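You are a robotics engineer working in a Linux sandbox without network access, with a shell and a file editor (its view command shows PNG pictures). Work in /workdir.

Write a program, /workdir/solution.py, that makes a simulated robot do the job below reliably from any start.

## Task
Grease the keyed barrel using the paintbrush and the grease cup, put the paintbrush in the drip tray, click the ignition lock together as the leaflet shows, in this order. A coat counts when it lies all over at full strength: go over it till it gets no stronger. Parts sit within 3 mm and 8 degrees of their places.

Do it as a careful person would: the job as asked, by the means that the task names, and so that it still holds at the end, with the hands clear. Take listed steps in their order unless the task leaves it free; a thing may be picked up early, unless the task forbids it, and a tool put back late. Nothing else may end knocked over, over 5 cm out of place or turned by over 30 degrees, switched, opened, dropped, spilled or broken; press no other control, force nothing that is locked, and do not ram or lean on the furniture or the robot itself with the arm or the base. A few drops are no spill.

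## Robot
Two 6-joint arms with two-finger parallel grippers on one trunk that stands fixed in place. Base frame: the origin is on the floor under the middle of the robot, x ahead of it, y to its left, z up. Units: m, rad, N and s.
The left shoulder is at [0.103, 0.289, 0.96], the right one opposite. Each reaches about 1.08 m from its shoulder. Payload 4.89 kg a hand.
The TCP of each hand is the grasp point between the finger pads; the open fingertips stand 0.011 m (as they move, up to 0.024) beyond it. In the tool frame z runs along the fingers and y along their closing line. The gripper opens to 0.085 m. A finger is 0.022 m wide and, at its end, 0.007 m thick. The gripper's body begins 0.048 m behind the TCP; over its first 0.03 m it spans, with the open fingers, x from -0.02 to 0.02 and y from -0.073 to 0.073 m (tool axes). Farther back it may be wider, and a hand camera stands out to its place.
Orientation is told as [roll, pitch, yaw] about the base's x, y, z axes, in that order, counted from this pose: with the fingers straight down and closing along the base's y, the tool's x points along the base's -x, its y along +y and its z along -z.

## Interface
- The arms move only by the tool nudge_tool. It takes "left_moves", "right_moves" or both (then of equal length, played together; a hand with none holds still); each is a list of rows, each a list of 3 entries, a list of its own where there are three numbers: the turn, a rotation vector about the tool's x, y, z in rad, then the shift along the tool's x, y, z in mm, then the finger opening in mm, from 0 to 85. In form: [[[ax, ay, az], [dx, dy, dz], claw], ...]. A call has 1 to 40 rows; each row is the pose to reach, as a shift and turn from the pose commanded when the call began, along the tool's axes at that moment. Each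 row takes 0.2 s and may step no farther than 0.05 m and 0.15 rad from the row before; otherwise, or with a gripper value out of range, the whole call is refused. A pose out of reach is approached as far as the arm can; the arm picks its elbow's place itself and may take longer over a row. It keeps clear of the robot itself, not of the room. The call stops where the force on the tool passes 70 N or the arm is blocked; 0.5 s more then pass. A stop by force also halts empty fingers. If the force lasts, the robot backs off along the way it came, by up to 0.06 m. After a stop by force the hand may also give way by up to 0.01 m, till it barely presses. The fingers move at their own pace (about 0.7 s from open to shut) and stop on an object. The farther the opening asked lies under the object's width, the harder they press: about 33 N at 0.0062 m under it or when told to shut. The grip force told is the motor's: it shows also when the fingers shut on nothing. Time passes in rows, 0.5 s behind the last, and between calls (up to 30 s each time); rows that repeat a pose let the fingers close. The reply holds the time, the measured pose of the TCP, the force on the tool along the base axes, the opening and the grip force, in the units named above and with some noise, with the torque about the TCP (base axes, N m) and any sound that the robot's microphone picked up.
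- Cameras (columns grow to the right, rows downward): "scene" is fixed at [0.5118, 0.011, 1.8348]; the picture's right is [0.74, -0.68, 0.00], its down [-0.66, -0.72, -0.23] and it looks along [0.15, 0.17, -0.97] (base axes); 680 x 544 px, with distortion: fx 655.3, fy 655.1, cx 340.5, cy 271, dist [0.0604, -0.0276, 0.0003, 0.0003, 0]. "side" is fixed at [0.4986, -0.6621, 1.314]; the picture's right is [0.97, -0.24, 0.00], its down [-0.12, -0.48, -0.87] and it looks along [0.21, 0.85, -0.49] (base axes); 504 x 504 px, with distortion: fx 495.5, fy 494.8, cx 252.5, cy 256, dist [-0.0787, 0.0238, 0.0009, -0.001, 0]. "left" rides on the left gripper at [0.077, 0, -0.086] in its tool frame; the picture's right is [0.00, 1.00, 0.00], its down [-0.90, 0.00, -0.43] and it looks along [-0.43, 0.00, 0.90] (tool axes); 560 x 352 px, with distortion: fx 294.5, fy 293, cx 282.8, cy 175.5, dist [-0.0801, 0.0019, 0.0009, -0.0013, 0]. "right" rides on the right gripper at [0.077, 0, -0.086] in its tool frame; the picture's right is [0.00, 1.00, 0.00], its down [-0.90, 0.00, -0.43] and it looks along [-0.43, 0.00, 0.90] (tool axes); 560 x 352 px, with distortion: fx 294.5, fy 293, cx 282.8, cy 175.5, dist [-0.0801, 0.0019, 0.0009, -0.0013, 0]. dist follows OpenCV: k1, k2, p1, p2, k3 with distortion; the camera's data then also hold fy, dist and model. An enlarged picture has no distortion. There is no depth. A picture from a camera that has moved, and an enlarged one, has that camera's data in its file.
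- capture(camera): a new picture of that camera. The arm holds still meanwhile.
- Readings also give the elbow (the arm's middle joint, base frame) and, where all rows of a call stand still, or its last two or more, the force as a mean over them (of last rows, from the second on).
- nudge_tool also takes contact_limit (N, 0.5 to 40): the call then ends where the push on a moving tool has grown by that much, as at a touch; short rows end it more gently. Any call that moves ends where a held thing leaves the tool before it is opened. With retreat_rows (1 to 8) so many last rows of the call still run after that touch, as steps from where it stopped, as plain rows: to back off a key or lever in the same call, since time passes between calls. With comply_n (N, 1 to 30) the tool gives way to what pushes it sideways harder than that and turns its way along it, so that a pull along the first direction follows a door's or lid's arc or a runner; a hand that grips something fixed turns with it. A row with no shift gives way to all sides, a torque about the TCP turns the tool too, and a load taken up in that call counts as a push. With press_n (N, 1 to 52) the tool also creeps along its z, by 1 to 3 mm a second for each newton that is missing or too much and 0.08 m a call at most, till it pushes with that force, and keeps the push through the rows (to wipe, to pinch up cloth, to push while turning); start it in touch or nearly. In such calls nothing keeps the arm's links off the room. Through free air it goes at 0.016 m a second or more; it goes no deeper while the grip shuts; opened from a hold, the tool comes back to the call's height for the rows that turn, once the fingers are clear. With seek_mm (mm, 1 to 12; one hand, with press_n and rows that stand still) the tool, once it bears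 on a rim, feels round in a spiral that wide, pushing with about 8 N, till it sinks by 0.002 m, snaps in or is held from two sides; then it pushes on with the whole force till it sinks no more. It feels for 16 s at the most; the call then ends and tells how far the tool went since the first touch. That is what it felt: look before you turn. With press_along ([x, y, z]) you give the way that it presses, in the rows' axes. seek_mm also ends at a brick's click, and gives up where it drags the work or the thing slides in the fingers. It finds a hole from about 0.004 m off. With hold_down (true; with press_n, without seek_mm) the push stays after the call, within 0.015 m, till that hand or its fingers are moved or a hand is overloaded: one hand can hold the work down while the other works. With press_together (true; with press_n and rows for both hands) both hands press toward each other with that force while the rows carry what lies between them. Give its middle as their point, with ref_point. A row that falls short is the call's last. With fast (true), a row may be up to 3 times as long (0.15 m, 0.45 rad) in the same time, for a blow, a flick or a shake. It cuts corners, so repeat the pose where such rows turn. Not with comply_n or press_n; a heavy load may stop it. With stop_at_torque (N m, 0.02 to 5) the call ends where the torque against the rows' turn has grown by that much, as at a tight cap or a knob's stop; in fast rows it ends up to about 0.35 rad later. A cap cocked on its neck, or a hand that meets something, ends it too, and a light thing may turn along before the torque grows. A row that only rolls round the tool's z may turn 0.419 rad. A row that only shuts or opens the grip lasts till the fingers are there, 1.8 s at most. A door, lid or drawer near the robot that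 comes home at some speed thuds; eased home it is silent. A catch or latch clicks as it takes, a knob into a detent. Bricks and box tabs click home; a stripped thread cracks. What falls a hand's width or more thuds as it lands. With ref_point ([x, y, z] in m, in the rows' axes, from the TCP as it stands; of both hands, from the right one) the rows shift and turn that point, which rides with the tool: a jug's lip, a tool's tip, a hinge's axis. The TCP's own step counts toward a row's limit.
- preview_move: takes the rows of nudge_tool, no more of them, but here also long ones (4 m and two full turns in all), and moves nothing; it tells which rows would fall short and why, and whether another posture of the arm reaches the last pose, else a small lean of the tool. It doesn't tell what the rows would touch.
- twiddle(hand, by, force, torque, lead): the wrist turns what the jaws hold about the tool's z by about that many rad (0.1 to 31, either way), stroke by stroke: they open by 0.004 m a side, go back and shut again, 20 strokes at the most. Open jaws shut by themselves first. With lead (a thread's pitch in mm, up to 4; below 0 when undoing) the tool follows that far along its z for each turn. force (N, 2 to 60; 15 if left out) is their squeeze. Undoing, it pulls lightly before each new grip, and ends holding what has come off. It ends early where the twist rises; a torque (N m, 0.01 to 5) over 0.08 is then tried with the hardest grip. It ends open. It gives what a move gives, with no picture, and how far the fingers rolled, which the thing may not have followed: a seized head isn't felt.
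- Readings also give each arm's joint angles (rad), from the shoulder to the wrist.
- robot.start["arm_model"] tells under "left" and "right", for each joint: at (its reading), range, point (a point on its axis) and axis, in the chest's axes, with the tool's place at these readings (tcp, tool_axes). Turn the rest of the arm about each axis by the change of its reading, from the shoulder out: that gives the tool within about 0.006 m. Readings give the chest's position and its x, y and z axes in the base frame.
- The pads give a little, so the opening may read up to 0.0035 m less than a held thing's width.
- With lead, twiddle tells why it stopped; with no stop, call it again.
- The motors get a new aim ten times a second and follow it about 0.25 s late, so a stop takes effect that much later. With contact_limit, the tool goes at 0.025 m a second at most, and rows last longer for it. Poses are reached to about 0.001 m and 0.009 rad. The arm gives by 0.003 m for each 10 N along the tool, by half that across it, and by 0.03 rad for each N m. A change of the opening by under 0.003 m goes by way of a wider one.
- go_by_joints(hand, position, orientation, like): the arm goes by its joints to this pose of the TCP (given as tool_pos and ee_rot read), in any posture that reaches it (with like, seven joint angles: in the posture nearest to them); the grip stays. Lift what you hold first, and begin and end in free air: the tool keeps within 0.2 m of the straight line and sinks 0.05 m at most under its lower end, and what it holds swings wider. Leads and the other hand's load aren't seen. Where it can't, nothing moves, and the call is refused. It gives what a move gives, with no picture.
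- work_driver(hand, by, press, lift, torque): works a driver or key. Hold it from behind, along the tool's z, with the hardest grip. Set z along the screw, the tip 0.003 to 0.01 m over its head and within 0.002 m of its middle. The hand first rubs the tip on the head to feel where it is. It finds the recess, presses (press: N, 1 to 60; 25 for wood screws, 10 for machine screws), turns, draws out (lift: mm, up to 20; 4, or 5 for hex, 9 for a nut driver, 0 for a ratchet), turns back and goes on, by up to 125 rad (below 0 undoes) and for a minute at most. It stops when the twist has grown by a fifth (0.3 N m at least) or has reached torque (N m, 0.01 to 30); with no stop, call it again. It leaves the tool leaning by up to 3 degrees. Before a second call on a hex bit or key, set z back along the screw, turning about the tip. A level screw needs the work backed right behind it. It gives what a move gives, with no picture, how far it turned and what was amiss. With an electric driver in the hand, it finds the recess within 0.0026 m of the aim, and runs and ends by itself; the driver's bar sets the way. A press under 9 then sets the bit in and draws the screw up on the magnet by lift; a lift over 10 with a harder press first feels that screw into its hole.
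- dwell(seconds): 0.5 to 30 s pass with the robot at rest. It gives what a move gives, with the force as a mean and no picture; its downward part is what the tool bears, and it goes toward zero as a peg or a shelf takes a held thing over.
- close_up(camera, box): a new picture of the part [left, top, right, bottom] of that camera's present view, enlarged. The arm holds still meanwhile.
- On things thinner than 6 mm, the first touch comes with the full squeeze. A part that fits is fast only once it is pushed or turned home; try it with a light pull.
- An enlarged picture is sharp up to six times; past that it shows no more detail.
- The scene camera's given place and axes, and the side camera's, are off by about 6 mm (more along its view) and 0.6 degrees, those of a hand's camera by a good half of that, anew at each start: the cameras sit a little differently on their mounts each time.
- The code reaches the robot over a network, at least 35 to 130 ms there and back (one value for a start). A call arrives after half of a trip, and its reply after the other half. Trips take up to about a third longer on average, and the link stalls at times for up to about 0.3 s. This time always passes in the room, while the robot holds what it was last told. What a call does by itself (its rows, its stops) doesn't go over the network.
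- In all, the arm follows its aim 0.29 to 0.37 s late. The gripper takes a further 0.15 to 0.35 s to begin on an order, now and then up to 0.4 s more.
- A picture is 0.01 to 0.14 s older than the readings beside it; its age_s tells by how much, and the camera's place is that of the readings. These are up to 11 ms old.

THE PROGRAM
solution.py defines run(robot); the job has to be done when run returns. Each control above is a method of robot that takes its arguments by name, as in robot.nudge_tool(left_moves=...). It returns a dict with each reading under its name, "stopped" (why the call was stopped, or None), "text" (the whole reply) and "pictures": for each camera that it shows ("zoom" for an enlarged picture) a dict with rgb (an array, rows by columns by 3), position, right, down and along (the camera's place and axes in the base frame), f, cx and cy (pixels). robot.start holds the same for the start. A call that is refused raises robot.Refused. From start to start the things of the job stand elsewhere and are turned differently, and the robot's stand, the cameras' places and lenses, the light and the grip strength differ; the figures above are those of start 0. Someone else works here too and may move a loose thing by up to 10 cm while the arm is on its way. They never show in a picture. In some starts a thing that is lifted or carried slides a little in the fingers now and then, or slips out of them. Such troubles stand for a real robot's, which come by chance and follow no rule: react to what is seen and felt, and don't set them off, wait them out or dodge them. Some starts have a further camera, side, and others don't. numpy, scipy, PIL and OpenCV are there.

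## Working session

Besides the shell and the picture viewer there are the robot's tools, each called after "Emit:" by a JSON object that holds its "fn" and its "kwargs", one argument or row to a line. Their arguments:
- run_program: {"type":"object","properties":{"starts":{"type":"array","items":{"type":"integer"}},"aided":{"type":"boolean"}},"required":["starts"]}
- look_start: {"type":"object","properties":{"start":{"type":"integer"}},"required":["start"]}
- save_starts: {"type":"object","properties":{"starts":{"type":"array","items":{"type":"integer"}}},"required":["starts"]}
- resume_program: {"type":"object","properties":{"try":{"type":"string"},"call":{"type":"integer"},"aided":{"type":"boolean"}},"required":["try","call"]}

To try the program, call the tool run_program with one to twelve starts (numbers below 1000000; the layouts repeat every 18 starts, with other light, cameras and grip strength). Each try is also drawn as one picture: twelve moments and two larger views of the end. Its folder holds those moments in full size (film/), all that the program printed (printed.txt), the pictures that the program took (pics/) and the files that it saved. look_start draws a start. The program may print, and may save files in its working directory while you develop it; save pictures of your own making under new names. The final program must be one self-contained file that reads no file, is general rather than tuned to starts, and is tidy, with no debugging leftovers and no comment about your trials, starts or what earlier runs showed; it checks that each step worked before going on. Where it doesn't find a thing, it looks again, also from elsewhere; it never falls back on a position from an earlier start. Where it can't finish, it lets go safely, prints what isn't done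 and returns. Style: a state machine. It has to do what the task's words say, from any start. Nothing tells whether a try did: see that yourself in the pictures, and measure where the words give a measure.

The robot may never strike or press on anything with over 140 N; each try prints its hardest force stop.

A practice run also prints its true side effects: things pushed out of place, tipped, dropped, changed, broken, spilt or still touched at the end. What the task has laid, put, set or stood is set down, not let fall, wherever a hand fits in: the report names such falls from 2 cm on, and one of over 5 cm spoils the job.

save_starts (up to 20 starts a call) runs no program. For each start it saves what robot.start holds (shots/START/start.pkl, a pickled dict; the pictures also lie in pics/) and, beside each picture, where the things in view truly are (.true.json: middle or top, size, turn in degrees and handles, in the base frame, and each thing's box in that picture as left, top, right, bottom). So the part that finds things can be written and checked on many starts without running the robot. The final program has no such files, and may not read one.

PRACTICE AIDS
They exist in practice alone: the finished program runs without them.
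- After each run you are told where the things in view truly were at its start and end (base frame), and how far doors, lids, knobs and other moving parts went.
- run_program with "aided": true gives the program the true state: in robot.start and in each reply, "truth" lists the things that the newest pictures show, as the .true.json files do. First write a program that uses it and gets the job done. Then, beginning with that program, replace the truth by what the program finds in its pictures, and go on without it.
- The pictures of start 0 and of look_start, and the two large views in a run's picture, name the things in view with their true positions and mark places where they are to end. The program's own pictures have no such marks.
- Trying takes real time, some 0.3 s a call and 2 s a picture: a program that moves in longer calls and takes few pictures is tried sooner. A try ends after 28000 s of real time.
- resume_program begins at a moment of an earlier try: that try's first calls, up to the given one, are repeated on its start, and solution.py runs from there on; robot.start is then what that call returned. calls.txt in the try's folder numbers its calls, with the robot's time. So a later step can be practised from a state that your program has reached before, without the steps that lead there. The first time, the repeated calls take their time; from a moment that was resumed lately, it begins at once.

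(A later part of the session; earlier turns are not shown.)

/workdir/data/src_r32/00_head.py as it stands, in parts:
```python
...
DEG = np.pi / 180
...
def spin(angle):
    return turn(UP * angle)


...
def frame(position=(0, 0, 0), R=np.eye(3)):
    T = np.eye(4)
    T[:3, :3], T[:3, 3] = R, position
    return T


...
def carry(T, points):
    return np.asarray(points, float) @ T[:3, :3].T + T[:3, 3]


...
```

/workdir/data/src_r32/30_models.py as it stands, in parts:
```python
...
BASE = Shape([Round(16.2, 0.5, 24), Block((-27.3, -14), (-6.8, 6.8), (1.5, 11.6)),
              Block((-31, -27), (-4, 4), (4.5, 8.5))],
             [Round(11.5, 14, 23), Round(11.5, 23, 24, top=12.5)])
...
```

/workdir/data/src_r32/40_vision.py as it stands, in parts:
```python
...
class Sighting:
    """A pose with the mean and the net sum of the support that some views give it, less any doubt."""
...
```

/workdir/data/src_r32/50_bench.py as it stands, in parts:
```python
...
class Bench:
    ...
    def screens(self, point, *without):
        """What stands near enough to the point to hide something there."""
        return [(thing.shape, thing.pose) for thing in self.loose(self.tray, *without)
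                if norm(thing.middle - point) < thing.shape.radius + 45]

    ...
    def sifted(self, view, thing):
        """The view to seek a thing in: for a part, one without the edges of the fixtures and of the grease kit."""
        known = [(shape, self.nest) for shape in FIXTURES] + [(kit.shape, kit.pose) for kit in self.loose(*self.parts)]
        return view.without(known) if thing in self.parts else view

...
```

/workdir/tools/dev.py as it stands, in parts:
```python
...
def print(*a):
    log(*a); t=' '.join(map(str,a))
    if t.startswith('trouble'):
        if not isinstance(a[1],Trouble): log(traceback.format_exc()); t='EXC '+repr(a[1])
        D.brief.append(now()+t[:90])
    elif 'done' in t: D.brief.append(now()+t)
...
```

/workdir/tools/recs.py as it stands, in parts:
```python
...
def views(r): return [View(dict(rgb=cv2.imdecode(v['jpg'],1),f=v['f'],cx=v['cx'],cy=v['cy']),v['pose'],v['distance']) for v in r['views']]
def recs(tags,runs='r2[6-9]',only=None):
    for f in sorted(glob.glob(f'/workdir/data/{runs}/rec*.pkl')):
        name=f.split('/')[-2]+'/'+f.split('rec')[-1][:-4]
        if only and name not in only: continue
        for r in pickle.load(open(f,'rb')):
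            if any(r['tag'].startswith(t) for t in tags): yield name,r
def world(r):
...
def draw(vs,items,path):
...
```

```bash
cd /workdir; grep -h -E "press 1 \{'rows': 10" data/r32/log7[3569].txt data/r32/log8[345].txt | awk '{$1="";$2=""; print}' | head -40; grep -h "spot" data/r32/log7[3569].txt; grep -h -E "feel right (touched|free)" data/r3[12]/log*.txt | grep -E " t1[0-9] " | grep touched | sed 's/.*left//' | sort | uniq -c | head -60
```

```text
  press 1 {'rows': 10, 'hold_down': True} [-131. 111.2 62.4] t90 y-49 F[-0.8 -0.2 -0.1]
  press 1 {'rows': 10, 'hold_down': True} [-130.4 109.4 61.4] t90 y-49 F[-0.6 -1.8 -0.1]
  press 1 {'rows': 10, 'hold_down': True} [-129.9 110.3 62.2] t90 y-49 F[-1.1 -1.2 -0.2]
  press 1 {'rows': 10, 'hold_down': True} [-132. 109.1 62.2] t90 y-49 F[-0.7 -1.1 0.6]
  press 1 {'rows': 10, 'hold_down': True} [-39.1 125.8 70.4] t90 y-44 F[-1.4 -0.6 -0.1]
  press 1 {'rows': 10, 'hold_down': True} [-38.5 125.4 70.6] t90 y-44 F[-0.7 -1.2 0.6]
  press 1 {'rows': 10, 'hold_down': True} [-39.3 126.1 69.1] t90 y-44 F[-1.2 -0.5 -0.1]
  press 1 {'rows': 10, 'hold_down': True} [-40.2 125. 70.4] t90 y-44 F[-0.6 -1.1 -0.4]
  press 1 {'rows': 10, 'hold_down': True} [-41.5 109.2 69. ] t90 y-53 F[ 0.5 -0.5 -0.1]
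  press 1 {'rows': 10, 'hold_down': True} [-41.4 110.5 70.1] t90 y-53 F[-1. -1.2 0.1]
  press 1 {'rows': 10, 'hold_down': True} [-40.7 110.2 70. ] t90 y-53 F[-0.7 -0.3 -0.6]
  press 1 {'rows': 10, 'hold_down': True} [-41.5 110.8 70.4] t90 y-53 F[-1.1 -1.2 -0.6]
  press 1 {'rows': 10, 'hold_down': True} [-41.3 109.3 70.1] t90 y-53 F[-0.9 -0.8 -0.8]
  press 1 {'rows': 10, 'hold_down': True} [-26.1 109.2 70.6] t90 y-49 F[-0.8 -1.2 -1. ]
  press 1 {'rows': 10, 'hold_down': True} [-25.2 110.6 69.9] t90 y-49 F[-1.2 -0.5 -0.2]
  press 1 {'rows': 10, 'hold_down': True} [-27. 109. 69.9] t90 y-49 F[-0.1 -1.1 0.1]
  press 1 {'rows': 10, 'hold_down': True} [-27.2 109.5 69.1] t90 y-49 F[-0.1 -0.3 -0.5]
  press 1 {'rows': 10, 'hold_down': True} [-26.4 110.2 70.5] t90 y-49 F[-0.8 -0.5 0.4]
  press 1 {'rows': 10, 'hold_down': True} [-11.1 124.3 68.8] t90 y-48 F[-0.2 0. 0. ]
  press 1 {'rows': 10, 'hold_down': True} [-10.8 125.3 70.5] t90 y-47 F[-0.7 -0.5 -0.5]
  press 1 {'rows': 10, 'hold_down': True} [-11.9 124.2 69.6] t90 y-48 F[-1.1 0.2 0.1]
  press 1 {'rows': 10, 'hold_down': True} [ -9.4 124.1 69.3] t90 y-48 F[ 0.2 -0.4 -0.5]
  press 1 {'rows': 10, 'hold_down': True} [-38.5 139.5 70.2] t90 y-39 F[ 0.1 -0.5 0.4]
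  press 1 {'rows': 10, 'hold_down': True} [-40.3 138.9 69.8] t90 y-39 F[-1. -0.8 -1. ]
  press 1 {'rows': 10, 'hold_down': True} [-39.5 139.7 69. ] t90 y-39 F[-0.9 -1. -0.4]
  press 1 {'rows': 10, 'hold_down': True} [-38.9 138.5 70.6] t90 y-39 F[-0.2 -1.1 -0.4]
  press 1 {'rows': 10, 'hold_down': True} [-132.1 140.2 61.6] t90 y-56 F[ 0.2 -1.7 0.2]
  press 1 {'rows': 10, 'hold_down': True} [-131.6 139.5 61.7] t90 y-56 F[-0.8 -0.8 0.3]
  press 1 {'rows': 10, 'hold_down': True} [-131.5 140.2 62.2] t90 y-56 F[-0.7 -0.8 0. ]
  press 1 {'rows': 10, 'hold_down': True} [-132.8 140.1 62.5] t90 y-56 F[-1. -0.4 0.9]
 254.9 #95     spot [-125.1  114.9   61.9]
 248.0 #94     spot [-34.8 130.1  70. ]
 292.4 #105    spot [-34.9 115.   70. ]
 605.5 #238    spot [-34.9 115.   70. ]
 292.6 #111    spot [-20.1 115.   70. ]
      1  [  0.    0.9 -13.1]
      1  [  0.1   0.7 -11.8]
      1  [  0.1  -0.2 -13. ]
      1  [  0.1  -0.4 -13.5]
      1  [  0.1  -1.4 -13.4]
      1  [  0.2   0.3 -13.7]
      1  [  0.2   0.5 -13.1]
      1  [  0.2   0.7 -12.8]
      1  [  0.2  -0.3 -12.3]
      1  [  0.3  -0.  -13.5]
      1  [  0.3  -0.8 -13.8]
      1  [  0.3  -0.9 -13.2]
      1  [  0.3  -1.1 -13.4]
      1  [  0.4   0.2 -13.3]
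      1  [  0.4  -1.7 -14.3]
      1  [  0.4  -3.1 -13.3]
      1  [  0.5   0.8 -13.3]
      1  [  0.5  -0.1 -13.2]
      1  [  0.5  -0.2 -12.5]
      1  [  0.6   0.1 -14.1]
      1  [  0.6   0.6 -14.2]
      1  [  0.7  -0.6 -13.1]
      1  [  1.5   0.3 -12.9]
      1  [ -0.    0.1 -14.1]
      1  [ -0.1   0.3 -12.7]
      1  [ -0.1  -0.1 -12.9]
      1  [ -0.1  -0.2 -13.7]
      1  [ -0.2   0.3 -13.4]
      1  [ -0.2   2.5 -13.6]
      1  [ -0.2  -0.1 -14. ]
      1  [ -0.2  -0.3 -12.6]
      1  [ -0.2  -0.6 -15.1]
      1  [ -0.3   0.2 -13.4]
      1  [ -0.3   0.4 -14.1]
      1  [ -0.3  -0.  -13.7]
      1  [ -0.3  -0.1 -14.2]
      1  [ -0.4  -0.8 -13.5]
      1  [ -0.6   0.  -12.9]
      1  [ -0.6   0.1 -15.1]
      1  [ -0.6   0.5 -12.6]
      1  [ -0.6  -1.1 -13.1]
      1  [ -0.7   0.  -12.6]
      1  [ -0.7  -0.2 -12.8]
      1  [ -0.8   0.1 -13.2]
      1  [ -0.8   0.2 -14.4]
      1  [ -0.9  -0.  -15.5]
      1  [ -0.9  -0.4 -14.5]
      1  [ -1.    0.3 -12.7]
      1  [ -1.2  -0.6 -13.4]
      1  [ 0.2  0.6 -3.8]
```

```bash
cd /workdir; grep -v -E "^\s+~" data/r32/log79.txt | grep -n -B32 -A6 "does not go into" | cut -c1-200
```

```text
94- 690.6 #273     lined up [-0.2  0.8 22.2] t0 y0 goal [-0.2  0.4 10. ] t0 y0
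95- 692.2 #274      ~ ['stopped in row 5 (left hand): the force on the tool changed by as much as was asked; the commanded pose now li']
96- 692.2 #274     feel left touched [ 0.1  0.2 17. ] t0 y-0 F[ 1.  -0.1  0.7] left [ -0.2   0.3 -10. ]
97- 694.6 #275     press 8 {'rows': 8} [ 0.2  0.2 17. ] t0 y0 F[-1.6  1.3  8.2]
98- 697.2 #277     eased [-0.2  0.4 17.1] t0 y-0 F[-0.2  0.1  0.4]
99- 697.2 #279    weigh switch base [-0.1  0.2 17. ] t0 y5 s0.52 v2 tool d[-0.2  0.1  0.1][-0.2 -0.1 -5.5] 
100- 706.2 #280      ~ ['the left tool went since the first touch: [0.0014, -0.001, 0.0002]', 'stopped in row 8 (left hand): it sank and bears again, or is held from two sides; the commanded pose is n
101- 706.2 #280     press 8 {'rows': 8, 'seek_mm': 3} [ 1.2 -0.7 17.1] t0 y6 F[-1.5  0.   1.4]
102- 706.2 #280     eased [ 1.2 -0.7 17.1] t0 y6 F[-1.5  0.   1.4]
103- 706.2 #282    weigh switch base [ 1.1 -0.5 17.1] t0 y4 s0.52 v2 tool d[ 0.2 -0.  -0.1][ 0.  -0.   1.8] 
104- 708.7 #285    weigh switch base [ 1.5 -1.2 25.7] t0 y2 s0.49 v2 tool d[ 0.  -0.1  0.1][0.3 0.2 2.1] 
105- 711.2 #286     lined up [-0.6  0.7 21.6] t0 y0 goal [-0.4  0.8 10. ] t0 y0
106- 712.8 #287      ~ ['stopped in row 5 (left hand): the force on the tool changed by as much as was asked; the commanded pose now li']
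107- 712.8 #287     feel left touched [-0.1  0.8 17. ] t0 y0 F[-0.2  1.1  0.7] left [ -0.4  -0.1 -10. ]
108- 715.1 #288     press 8 {'rows': 8} [ 0.   1.  16.9] t0 y0 F[-1.9  0.1  8.1]
109- 717.8 #290     eased [-1.   1.5 17.3] t0 y0 F[ 1.8 -1.2  0.1]
110- 717.8 #292    weigh switch base [-0.9  1.5 17.3] t0 y14 s0.51 v2 tool d[-0.   0.1  0. ][  0.   -0.  -13.3] 
111- 736.5 #293      ~ ['the left tool went since the first touch: [-0.0005, -0.0027, 0.0001]']
112- 736.5 #293     press 8 {'rows': 8, 'seek_mm': 3} [-1.1 -0.4 16.9] t1 y15 F[5.1 2.7 3.2]
113- 740.5 #296     eased [-1.2 -0.5 17. ] t1 y14 F[-0.3  1.1  0.5]
114- 740.5 #298    weigh switch base [-1.2 -0.5 17.1] t1 y4 s0.53 v2 tool d[-0. -0. -0.][-0.2 -0.1 10. ] 
115- 742.9 #301    weigh switch base [-0.8 -0.4 26.8] t1 y18 s0.50 v2 tool d[-0.1  0.   0.2][  0.2   0.1 -13.4] 
116- 746.6 #303     lined up [-0.9  1.2 21.9] t0 y-0 goal [-0.7  1.2 10.1] t0 y0
117- 748.4 #304      ~ ['stopped in row 6 (left hand): the force on the tool changed by as much as was asked; the commanded pose now li']
118- 748.4 #304     feel left touched [-0.3  0.7 16.7] t0 y-0 F[-0.6 -0.6 -0.1] left [-0.3  0.4 -9.6]
119- 750.7 #305     press 8 {'rows': 8} [-0.   0.6 16.6] t1 y-0 F[-1.4  0.5  7.2]
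120- 754.7 #308     eased [ 0.   0.4 16.7] t0 y-0 F[-0.6 -0.3  1.6]
121- 754.7 #310    weigh switch base [-0.1  0.2 16.9] t1 y4 s0.53 v2 tool d[-0.2 -0.1 -0.2][-0.3  0.1 -4.8] 
122- 763.1 #311      ~ ['the left tool went since the first touch: [0.0014, -0.0009, 0.0002]', 'stopped in row 8 (left hand): it sank and bears again, or is held from two sides; the commanded pose is 
123- 763.1 #311     press 8 {'rows': 8, 'seek_mm': 3} [ 1.2 -0.1 17.2] t0 y5 F[-1.2 -0.4  1.5]
124- 763.1 #311     eased [ 1.2 -0.1 17.2] t0 y5 F[-1.2 -0.4  1.5]
125- 763.1 #313    weigh switch base [ 1.2 -0.1 17. ] t0 y4 s0.53 v2 tool d[ 0.1 -0.   0.1][ 0.1 -0.1  1.2] 
126: 765.4 #314  trouble: the switch base does not go into its place
127- 765.4 #314    765 s  RECOVER
128- 766.8 #315     eased [ 1.8  0.1 24.6] t0 y4 F[-0.5  0.  -0.2]
129- 768.1 #316     eased [ -40.4 -150.8  157. ] F[ 0.2 -0.5 -0.5]
130- 775.6 #320     feel left free [-138.8  249.6    6.7] t0 y0 F[0.4 0.3 0.1] left [-1.5  0.2  0.7]
131- 780.7 #325    weigh switch base [-138.8  249.5    6.8] t0 y-0 s0.49 v2 tool d[0. 0. 0.][-0.   0.1  0.5] 
132- 784.6 #328     lined up [-139.7  249.1    7. ] t0 y-0 goal [-140.3  249.8   -0.6] t0 y-0
```

```bash
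cd /workdir; grep -v -E "^\s+~" data/r32/log79.txt | sed -n '60,80p' | cut -c1-170; grep -n "switch base" data/r32/log79.txt | cut -c1-170 | head -40; cat > tmp/t90.py <<'E'
exec(open("/workdir/tools/recs.py").read())
ims=[]
for name,r in recs(['ins_base','ref_base','wei_base'],'r32',['r32/79']):
    if r['n']<293: 
        print(r['tag'],r['n']); ims.append(draw(views(r),[(BASE,r['pose'],())],None))
ims=[np.hstack([im,np.zeros((438,1400-im.shape[1],3),np.uint8)]) for im in ims]
cv2.imwrite('tmp/o.jpg',np.vstack(ims[-4:]))
E
OMP_NUM_THREADS=1 python3 tmp/t90.py
```

```text
 506.2 #194    strength 1 [[62, 50, 41, 41, 49, 62], [55, 42, 35, 35, 40, 50]]
 506.2 #194    506 s  GREASE
 512.8 #196    refine grease cup [   5.3 -180.     0.1] t0 y8 s0.53 d[ 0.1 -0.2  0.1][-0.1 -0.   0. ] 
 517.5 #198     feel right free [   6.9 -180.1   46.6] t18 y41 F[-0.6 -1.1 -0.4] left [-1.1  0.3 -0.6]
 520.4 #199      ~ ['stopped in row 11 (right hand): the force on the tool changed by as much as was asked; the commanded pose now ']
 520.4 #199     feel right touched [   5.9 -179.6   39.7] t18 y41 F[-0.1  0.  -0.1] left [ -0.1  -0.2 -13.7]
 535.0 #205    weigh keyed barrel [-21.4 114.9  53. ] t1 y-72 s0.64 v2 tool d[-1.3  0.6 -0.5][-0.1  0.5 -0. ] 
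 535.0 #205    weigh paintbrush [-37.8 100.8  67.4] t89 y-49 s0.46 v2 tool d[0.2 0.1 0.8][-0.1  0.5 -0. ] 
 550.4 #209     press 1 {'rows': 40} [-26.4 110.4  70.5] t90 y-49 F[-0.3 -0.6 -0.7]
 553.2 #210     press 1 {'rows': 10, 'hold_down': True} [-26.4 110.2  70.5] t90 y-49 F[-0.8 -0.5  0.4]
 575.2 #219    weigh keyed barrel [-20.3 116.8  51.3] t0 y-54 s0.56 v2 tool d[-1.3  0.1  0.6][-0.1 -0.1  0. ] 
 575.2 #220    strength -1 [[67, 57, 44, 45, 49, 62], [58, 47, 40, 39, 41, 52]]
 575.2 #220    575 s  STOW_BRUSH
 583.8 #224     feel right free [111.8  50.6  27.9] t90 y-1 F[-0.7 -1.   0.4] left [ 0.6 -1.4 -0.7]
 585.7 #226     lined up [111.7  49.4  27.8] t90 y-0 goal [112.   49.3  19.7] t90 y-0
 589.0 #227      ~ ['stopped in row 14 (right hand): the force on the tool changed by as much as was asked; the commanded pose now ']
 589.0 #227     feel right touched [111.5  48.2  17.5] t90 y-0 F[ 0.8 -0.5 -0.5] left [ 0.   1.1 -7.5]
 589.0 #227     let go right w=7.3
 593.6 #230    594 s  STAND_BARREL
 604.9 #232     feel left free [-19.6 114.9  16.6] t0 y45 F[ 0.4 -1.3  0.2] left [-0.4  0.2 -0.7]
 607.7 #235    weigh keyed barrel [-19.8 116.3  15.7] t1 y45 s0.56 v2 tool d[ 0.8 -1.1  0.7][-0.6 -0.6 -0. ] 
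8: 105.3 #47     inspect switch base [ 18.2 -47.6  10.1] t0 y164 s0.63 raw0.63 guess[ 24.8 -50.9  21.4] 
89: 640.3 #254    grip switch base left c1.0 w32.4 a0 z13 lean0 goal [-0.  0. 10.] t0 y0
90: 662.7 #258    refine switch base [ 17.7 -48.1  10.1] t0 y164 s0.59 d[-0.5 -0.5 -0. ][ 0.1 -0.   0.4] 
93: 688.1 #272    weigh switch base [ 0.4 -0.7 26.6] t0 y3 s0.49 v2 tool d[-0.2 -0.1  0. ][ 0.  -0.4 -2.2] 
99: 697.2 #279    weigh switch base [-0.1  0.2 17. ] t0 y5 s0.52 v2 tool d[-0.2  0.1  0.1][-0.2 -0.1 -5.5] 
103: 706.2 #282    weigh switch base [ 1.1 -0.5 17.1] t0 y4 s0.52 v2 tool d[ 0.2 -0.  -0.1][ 0.  -0.   1.8] 
104: 708.7 #285    weigh switch base [ 1.5 -1.2 25.7] t0 y2 s0.49 v2 tool d[ 0.  -0.1  0.1][0.3 0.2 2.1] 
110: 717.8 #292    weigh switch base [-0.9  1.5 17.3] t0 y14 s0.51 v2 tool d[-0.   0.1  0. ][  0.   -0.  -13.3] 
114: 740.5 #298    weigh switch base [-1.2 -0.5 17.1] t1 y4 s0.53 v2 tool d[-0. -0. -0.][-0.2 -0.1 10. ] 
115: 742.9 #301    weigh switch base [-0.8 -0.4 26.8] t1 y18 s0.50 v2 tool d[-0.1  0.   0.2][  0.2   0.1 -13.4] 
121: 754.7 #310    weigh switch base [-0.1  0.2 16.9] t1 y4 s0.53 v2 tool d[-0.2 -0.1 -0.2][-0.3  0.1 -4.8] 
125: 763.1 #313    weigh switch base [ 1.2 -0.1 17. ] t0 y4 s0.53 v2 tool d[ 0.1 -0.   0.1][ 0.1 -0.1  1.2] 
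126: 765.4 #314  trouble: the switch base does not go into its place
131: 780.7 #325    weigh switch base [-138.8  249.5    6.8] t0 y-0 s0.49 v2 tool d[0. 0. 0.][-0.   0.1  0.5] 
136: 798.3 #336    inspect switch base [-139.4  249.7   -0.6] t0 y-176 s0.73 raw0.73 guess[-147.4  249.6   12.7] 
140: 813.0 #346    grip switch base left c1.0 w32.4 a0 z13 lean0 goal [-0.  0. 10.] t0 y0
141: 829.3 #348    refine switch base [-139.9  250.3   -0.6] t0 y-176 s0.75 d[-0.6  0.6  0.1][ 0.  -0.1 -0.1] 
144: 859.1 #366    weigh switch base [-0.5 -1.3 27.1] t1 y-1 s0.52 v2 tool d[-0.5  0.1 -0.7][-0.  -0.5  0.4] 
149: 868.1 #374    refine switch base [-0.3  0.3 10.1] t0 y-1 s0.62 d[0.1 0.1 0.1][ 0.2 -0.1 -0.8] 
158: 919.9 #400    refine switch base [-0.5  0.5 10.1] t0 y-1 s0.59 d[-0.2  0.2 -0.1][-0.1 -0.1 -0.1] 
186:1037.8 #471    refine switch base [ 0.5  0.3 10. ] t0 y-1 s0.53 d[ 1.  -0.2 -0. ][-0.  -0.  -0.6] 
ins_base 47
ref_base 258
wei_base 272
wei_base 279
wei_base 282
wei_base 285
wei_base 292
```

View /workdir/tmp/o.jpg

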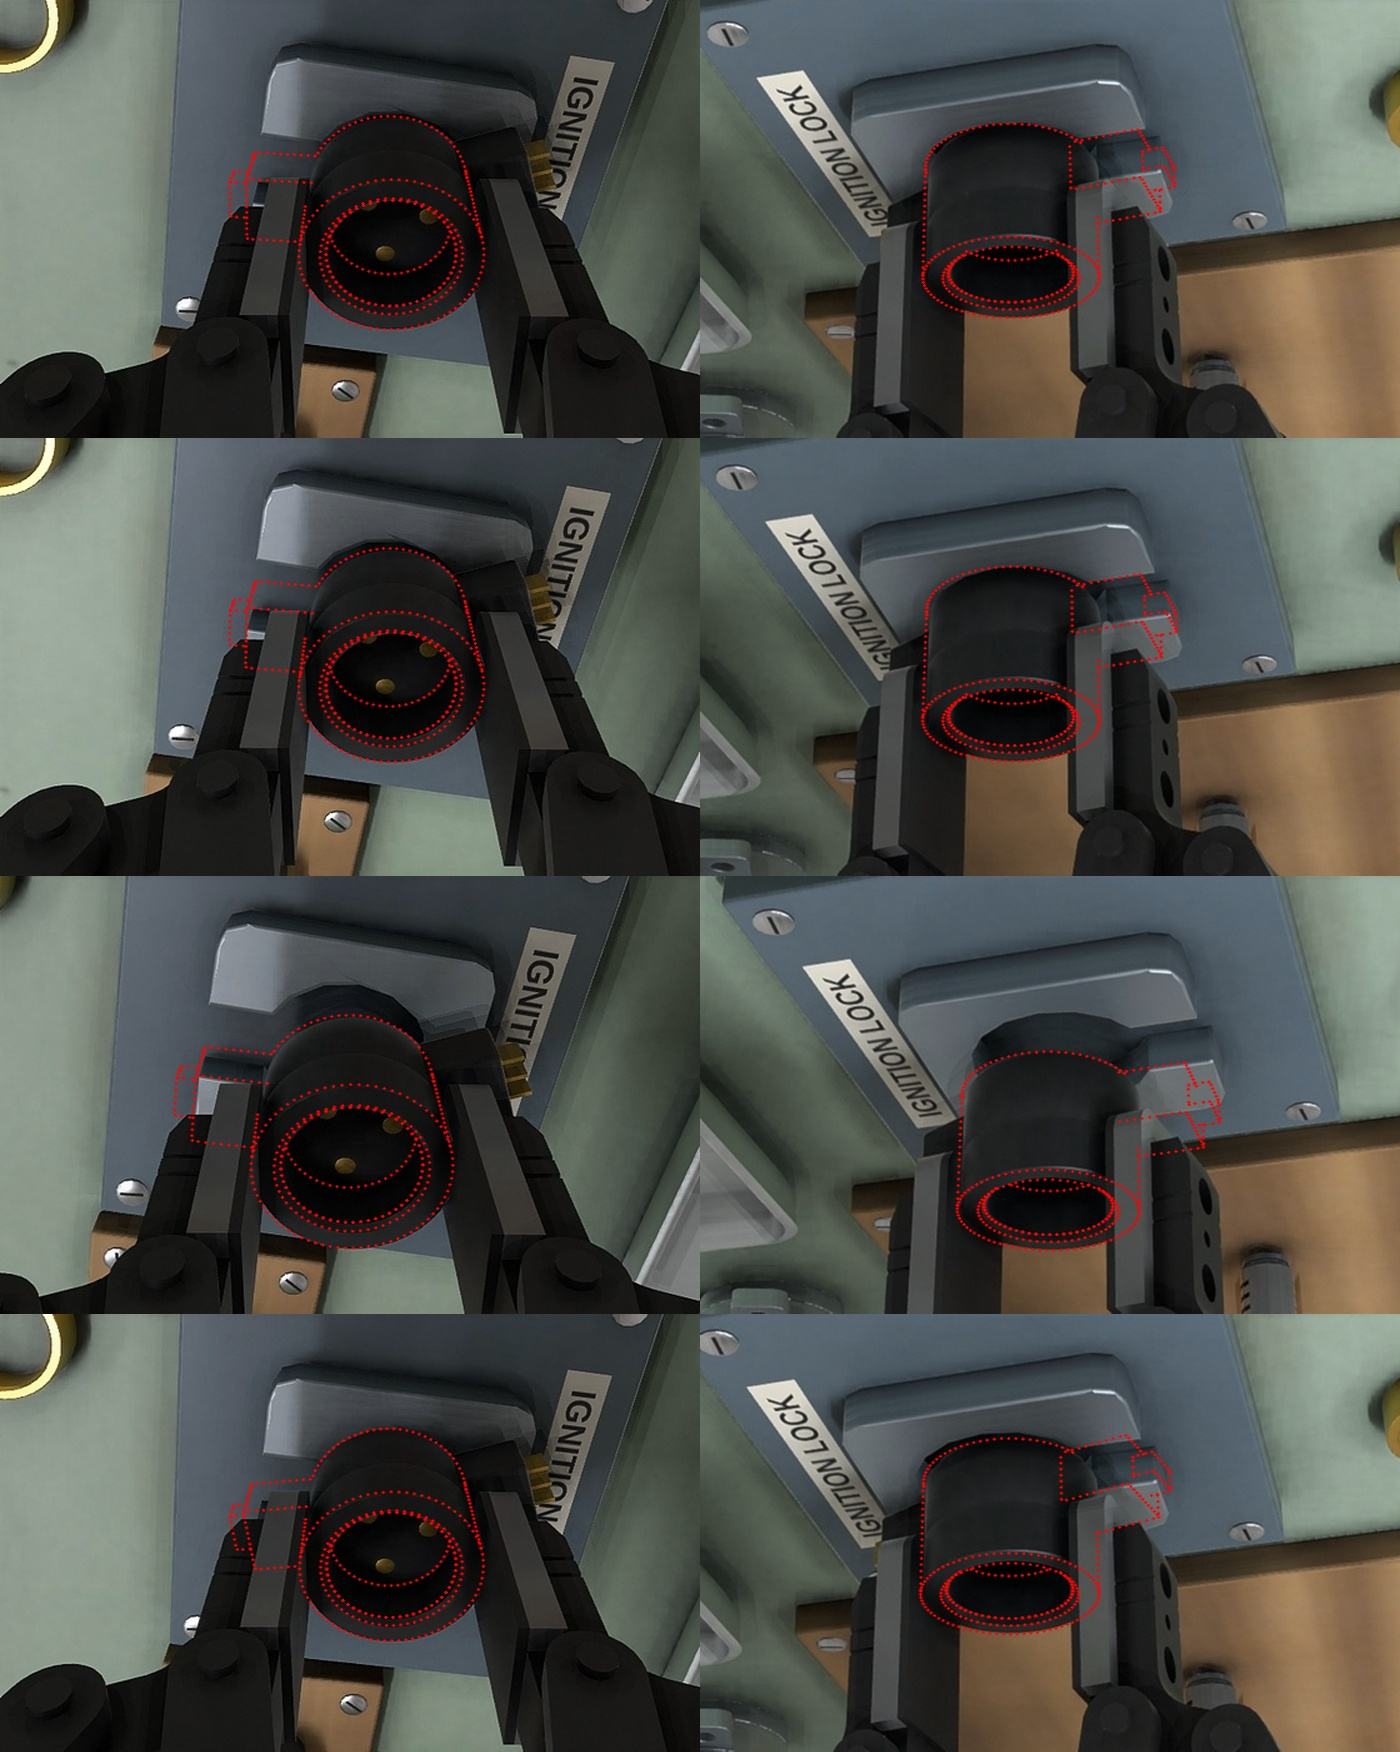

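```bash
cd /workdir; cat > tmp/t90.py <<'E'
exec(open("/workdir/tools/recs.py").read())
ims=[]
for name,r in recs(['ins_base','ref_base'],'r32',['r32/79']):
    if r['n']<270: 
        print(r['tag'],r['n']); ims.append(draw(views(r),[(BASE,r['pose'],())],None))
        if r['tag']=='ins_base':
            b,E,th=world(r); vs=views(r); sv=[b.sifted(v,th) for v in vs]; sc=b.screens(carry(r['guess'],BASE.middle),th)
            for y in range(0,360,6):
                p=r['pose']@frame(R=spin(y*DEG)); a=Sighting(BASE,p,vs,sc); c=Sighting(BASE,p,sv,sc)
                print(y,f'{a.score:.2f} {a.evidence:.0f} {c.score:.2f} {c.evidence:.0f}')
ims=[np.hstack([im,np.zeros((438,1400-im.shape[1],3),np.uint8)]) for im in ims]
cv2.imwrite('tmp/o.jpg',np.vstack(ims[-4:]))
E
OMP_NUM_THREADS=1 python3 tmp/t90.py | column -c 160
```

```text
bash: column: command not found
Exception ignored on flushing sys.stdout:
BrokenPipeError: [Errno 32] Broken pipe
```

View /workdir/tmp/o.jpg

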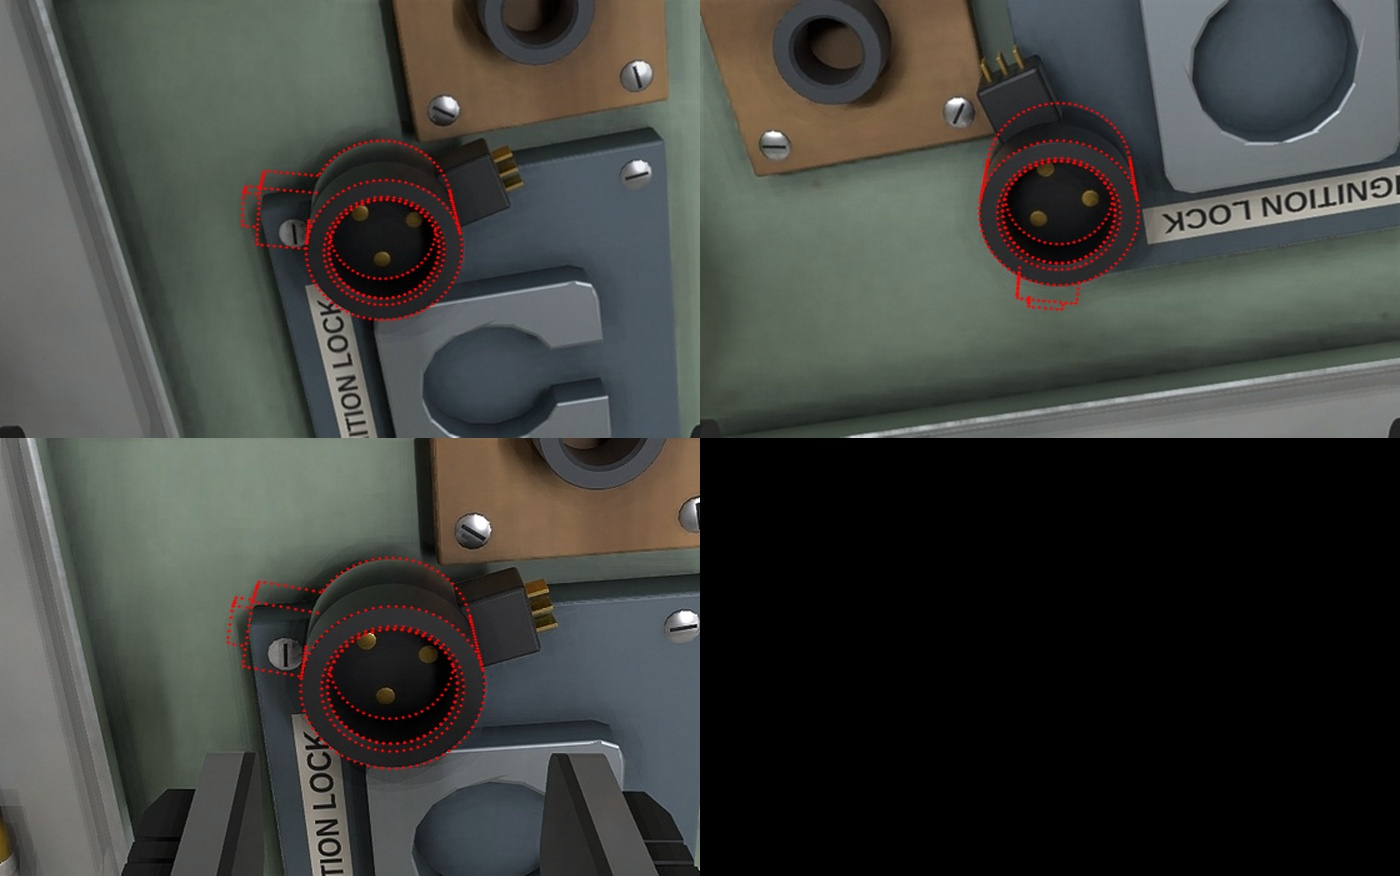

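```bash
cd /workdir; OMP_NUM_THREADS=1 python3 tmp/t90.py | paste - - - - -
```

```text
ins_base 47	0 0.62 298 0.56 252	6 0.63 299 0.56 248	12 0.62 295 0.56 245	18 0.61 289 0.55 243
24 0.60 286 0.55 244	30 0.61 289 0.55 248	36 0.61 289 0.55 247	42 0.61 296 0.56 249	48 0.61 295 0.55 248
54 0.61 293 0.55 249	60 0.59 279 0.55 243	66 0.60 283 0.55 247	72 0.60 284 0.54 237	78 0.60 284 0.56 247
84 0.59 279 0.56 247	90 0.60 277 0.56 246	96 0.62 292 0.57 253	102 0.62 291 0.57 253	108 0.62 291 0.56 250
114 0.59 273 0.55 239	120 0.58 266 0.54 233	126 0.58 267 0.54 232	132 0.58 265 0.53 228	138 0.57 262 0.53 229
144 0.57 264 0.53 228	150 0.57 267 0.52 223	156 0.57 264 0.51 217	162 0.58 271 0.53 228	168 0.58 275 0.53 232
174 0.58 278 0.53 234	180 0.59 278 0.54 237	186 0.59 279 0.54 237	192 0.58 271 0.53 230	198 0.61 291 0.55 250
204 0.60 291 0.55 247	210 0.64 322 0.58 272	216 0.59 281 0.54 242	222 0.57 270 0.53 232	228 0.58 271 0.53 233
234 0.58 276 0.54 237	240 0.58 272 0.53 232	246 0.57 269 0.53 233	252 0.56 261 0.52 223	258 0.55 251 0.51 215
264 0.55 248 0.51 213	270 0.55 250 0.51 211	276 0.57 261 0.51 213	282 0.58 270 0.53 227	288 0.57 266 0.52 225
294 0.56 257 0.51 216	300 0.56 256 0.51 214	306 0.56 256 0.51 215	312 0.56 257 0.51 217	318 0.58 271 0.53 231
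324 0.58 270 0.53 230	330 0.58 272 0.53 231	336 0.59 275 0.53 231	342 0.60 281 0.54 235	348 0.59 280 0.54 234
354 0.61 288 0.55 242	ref_base 258			
```

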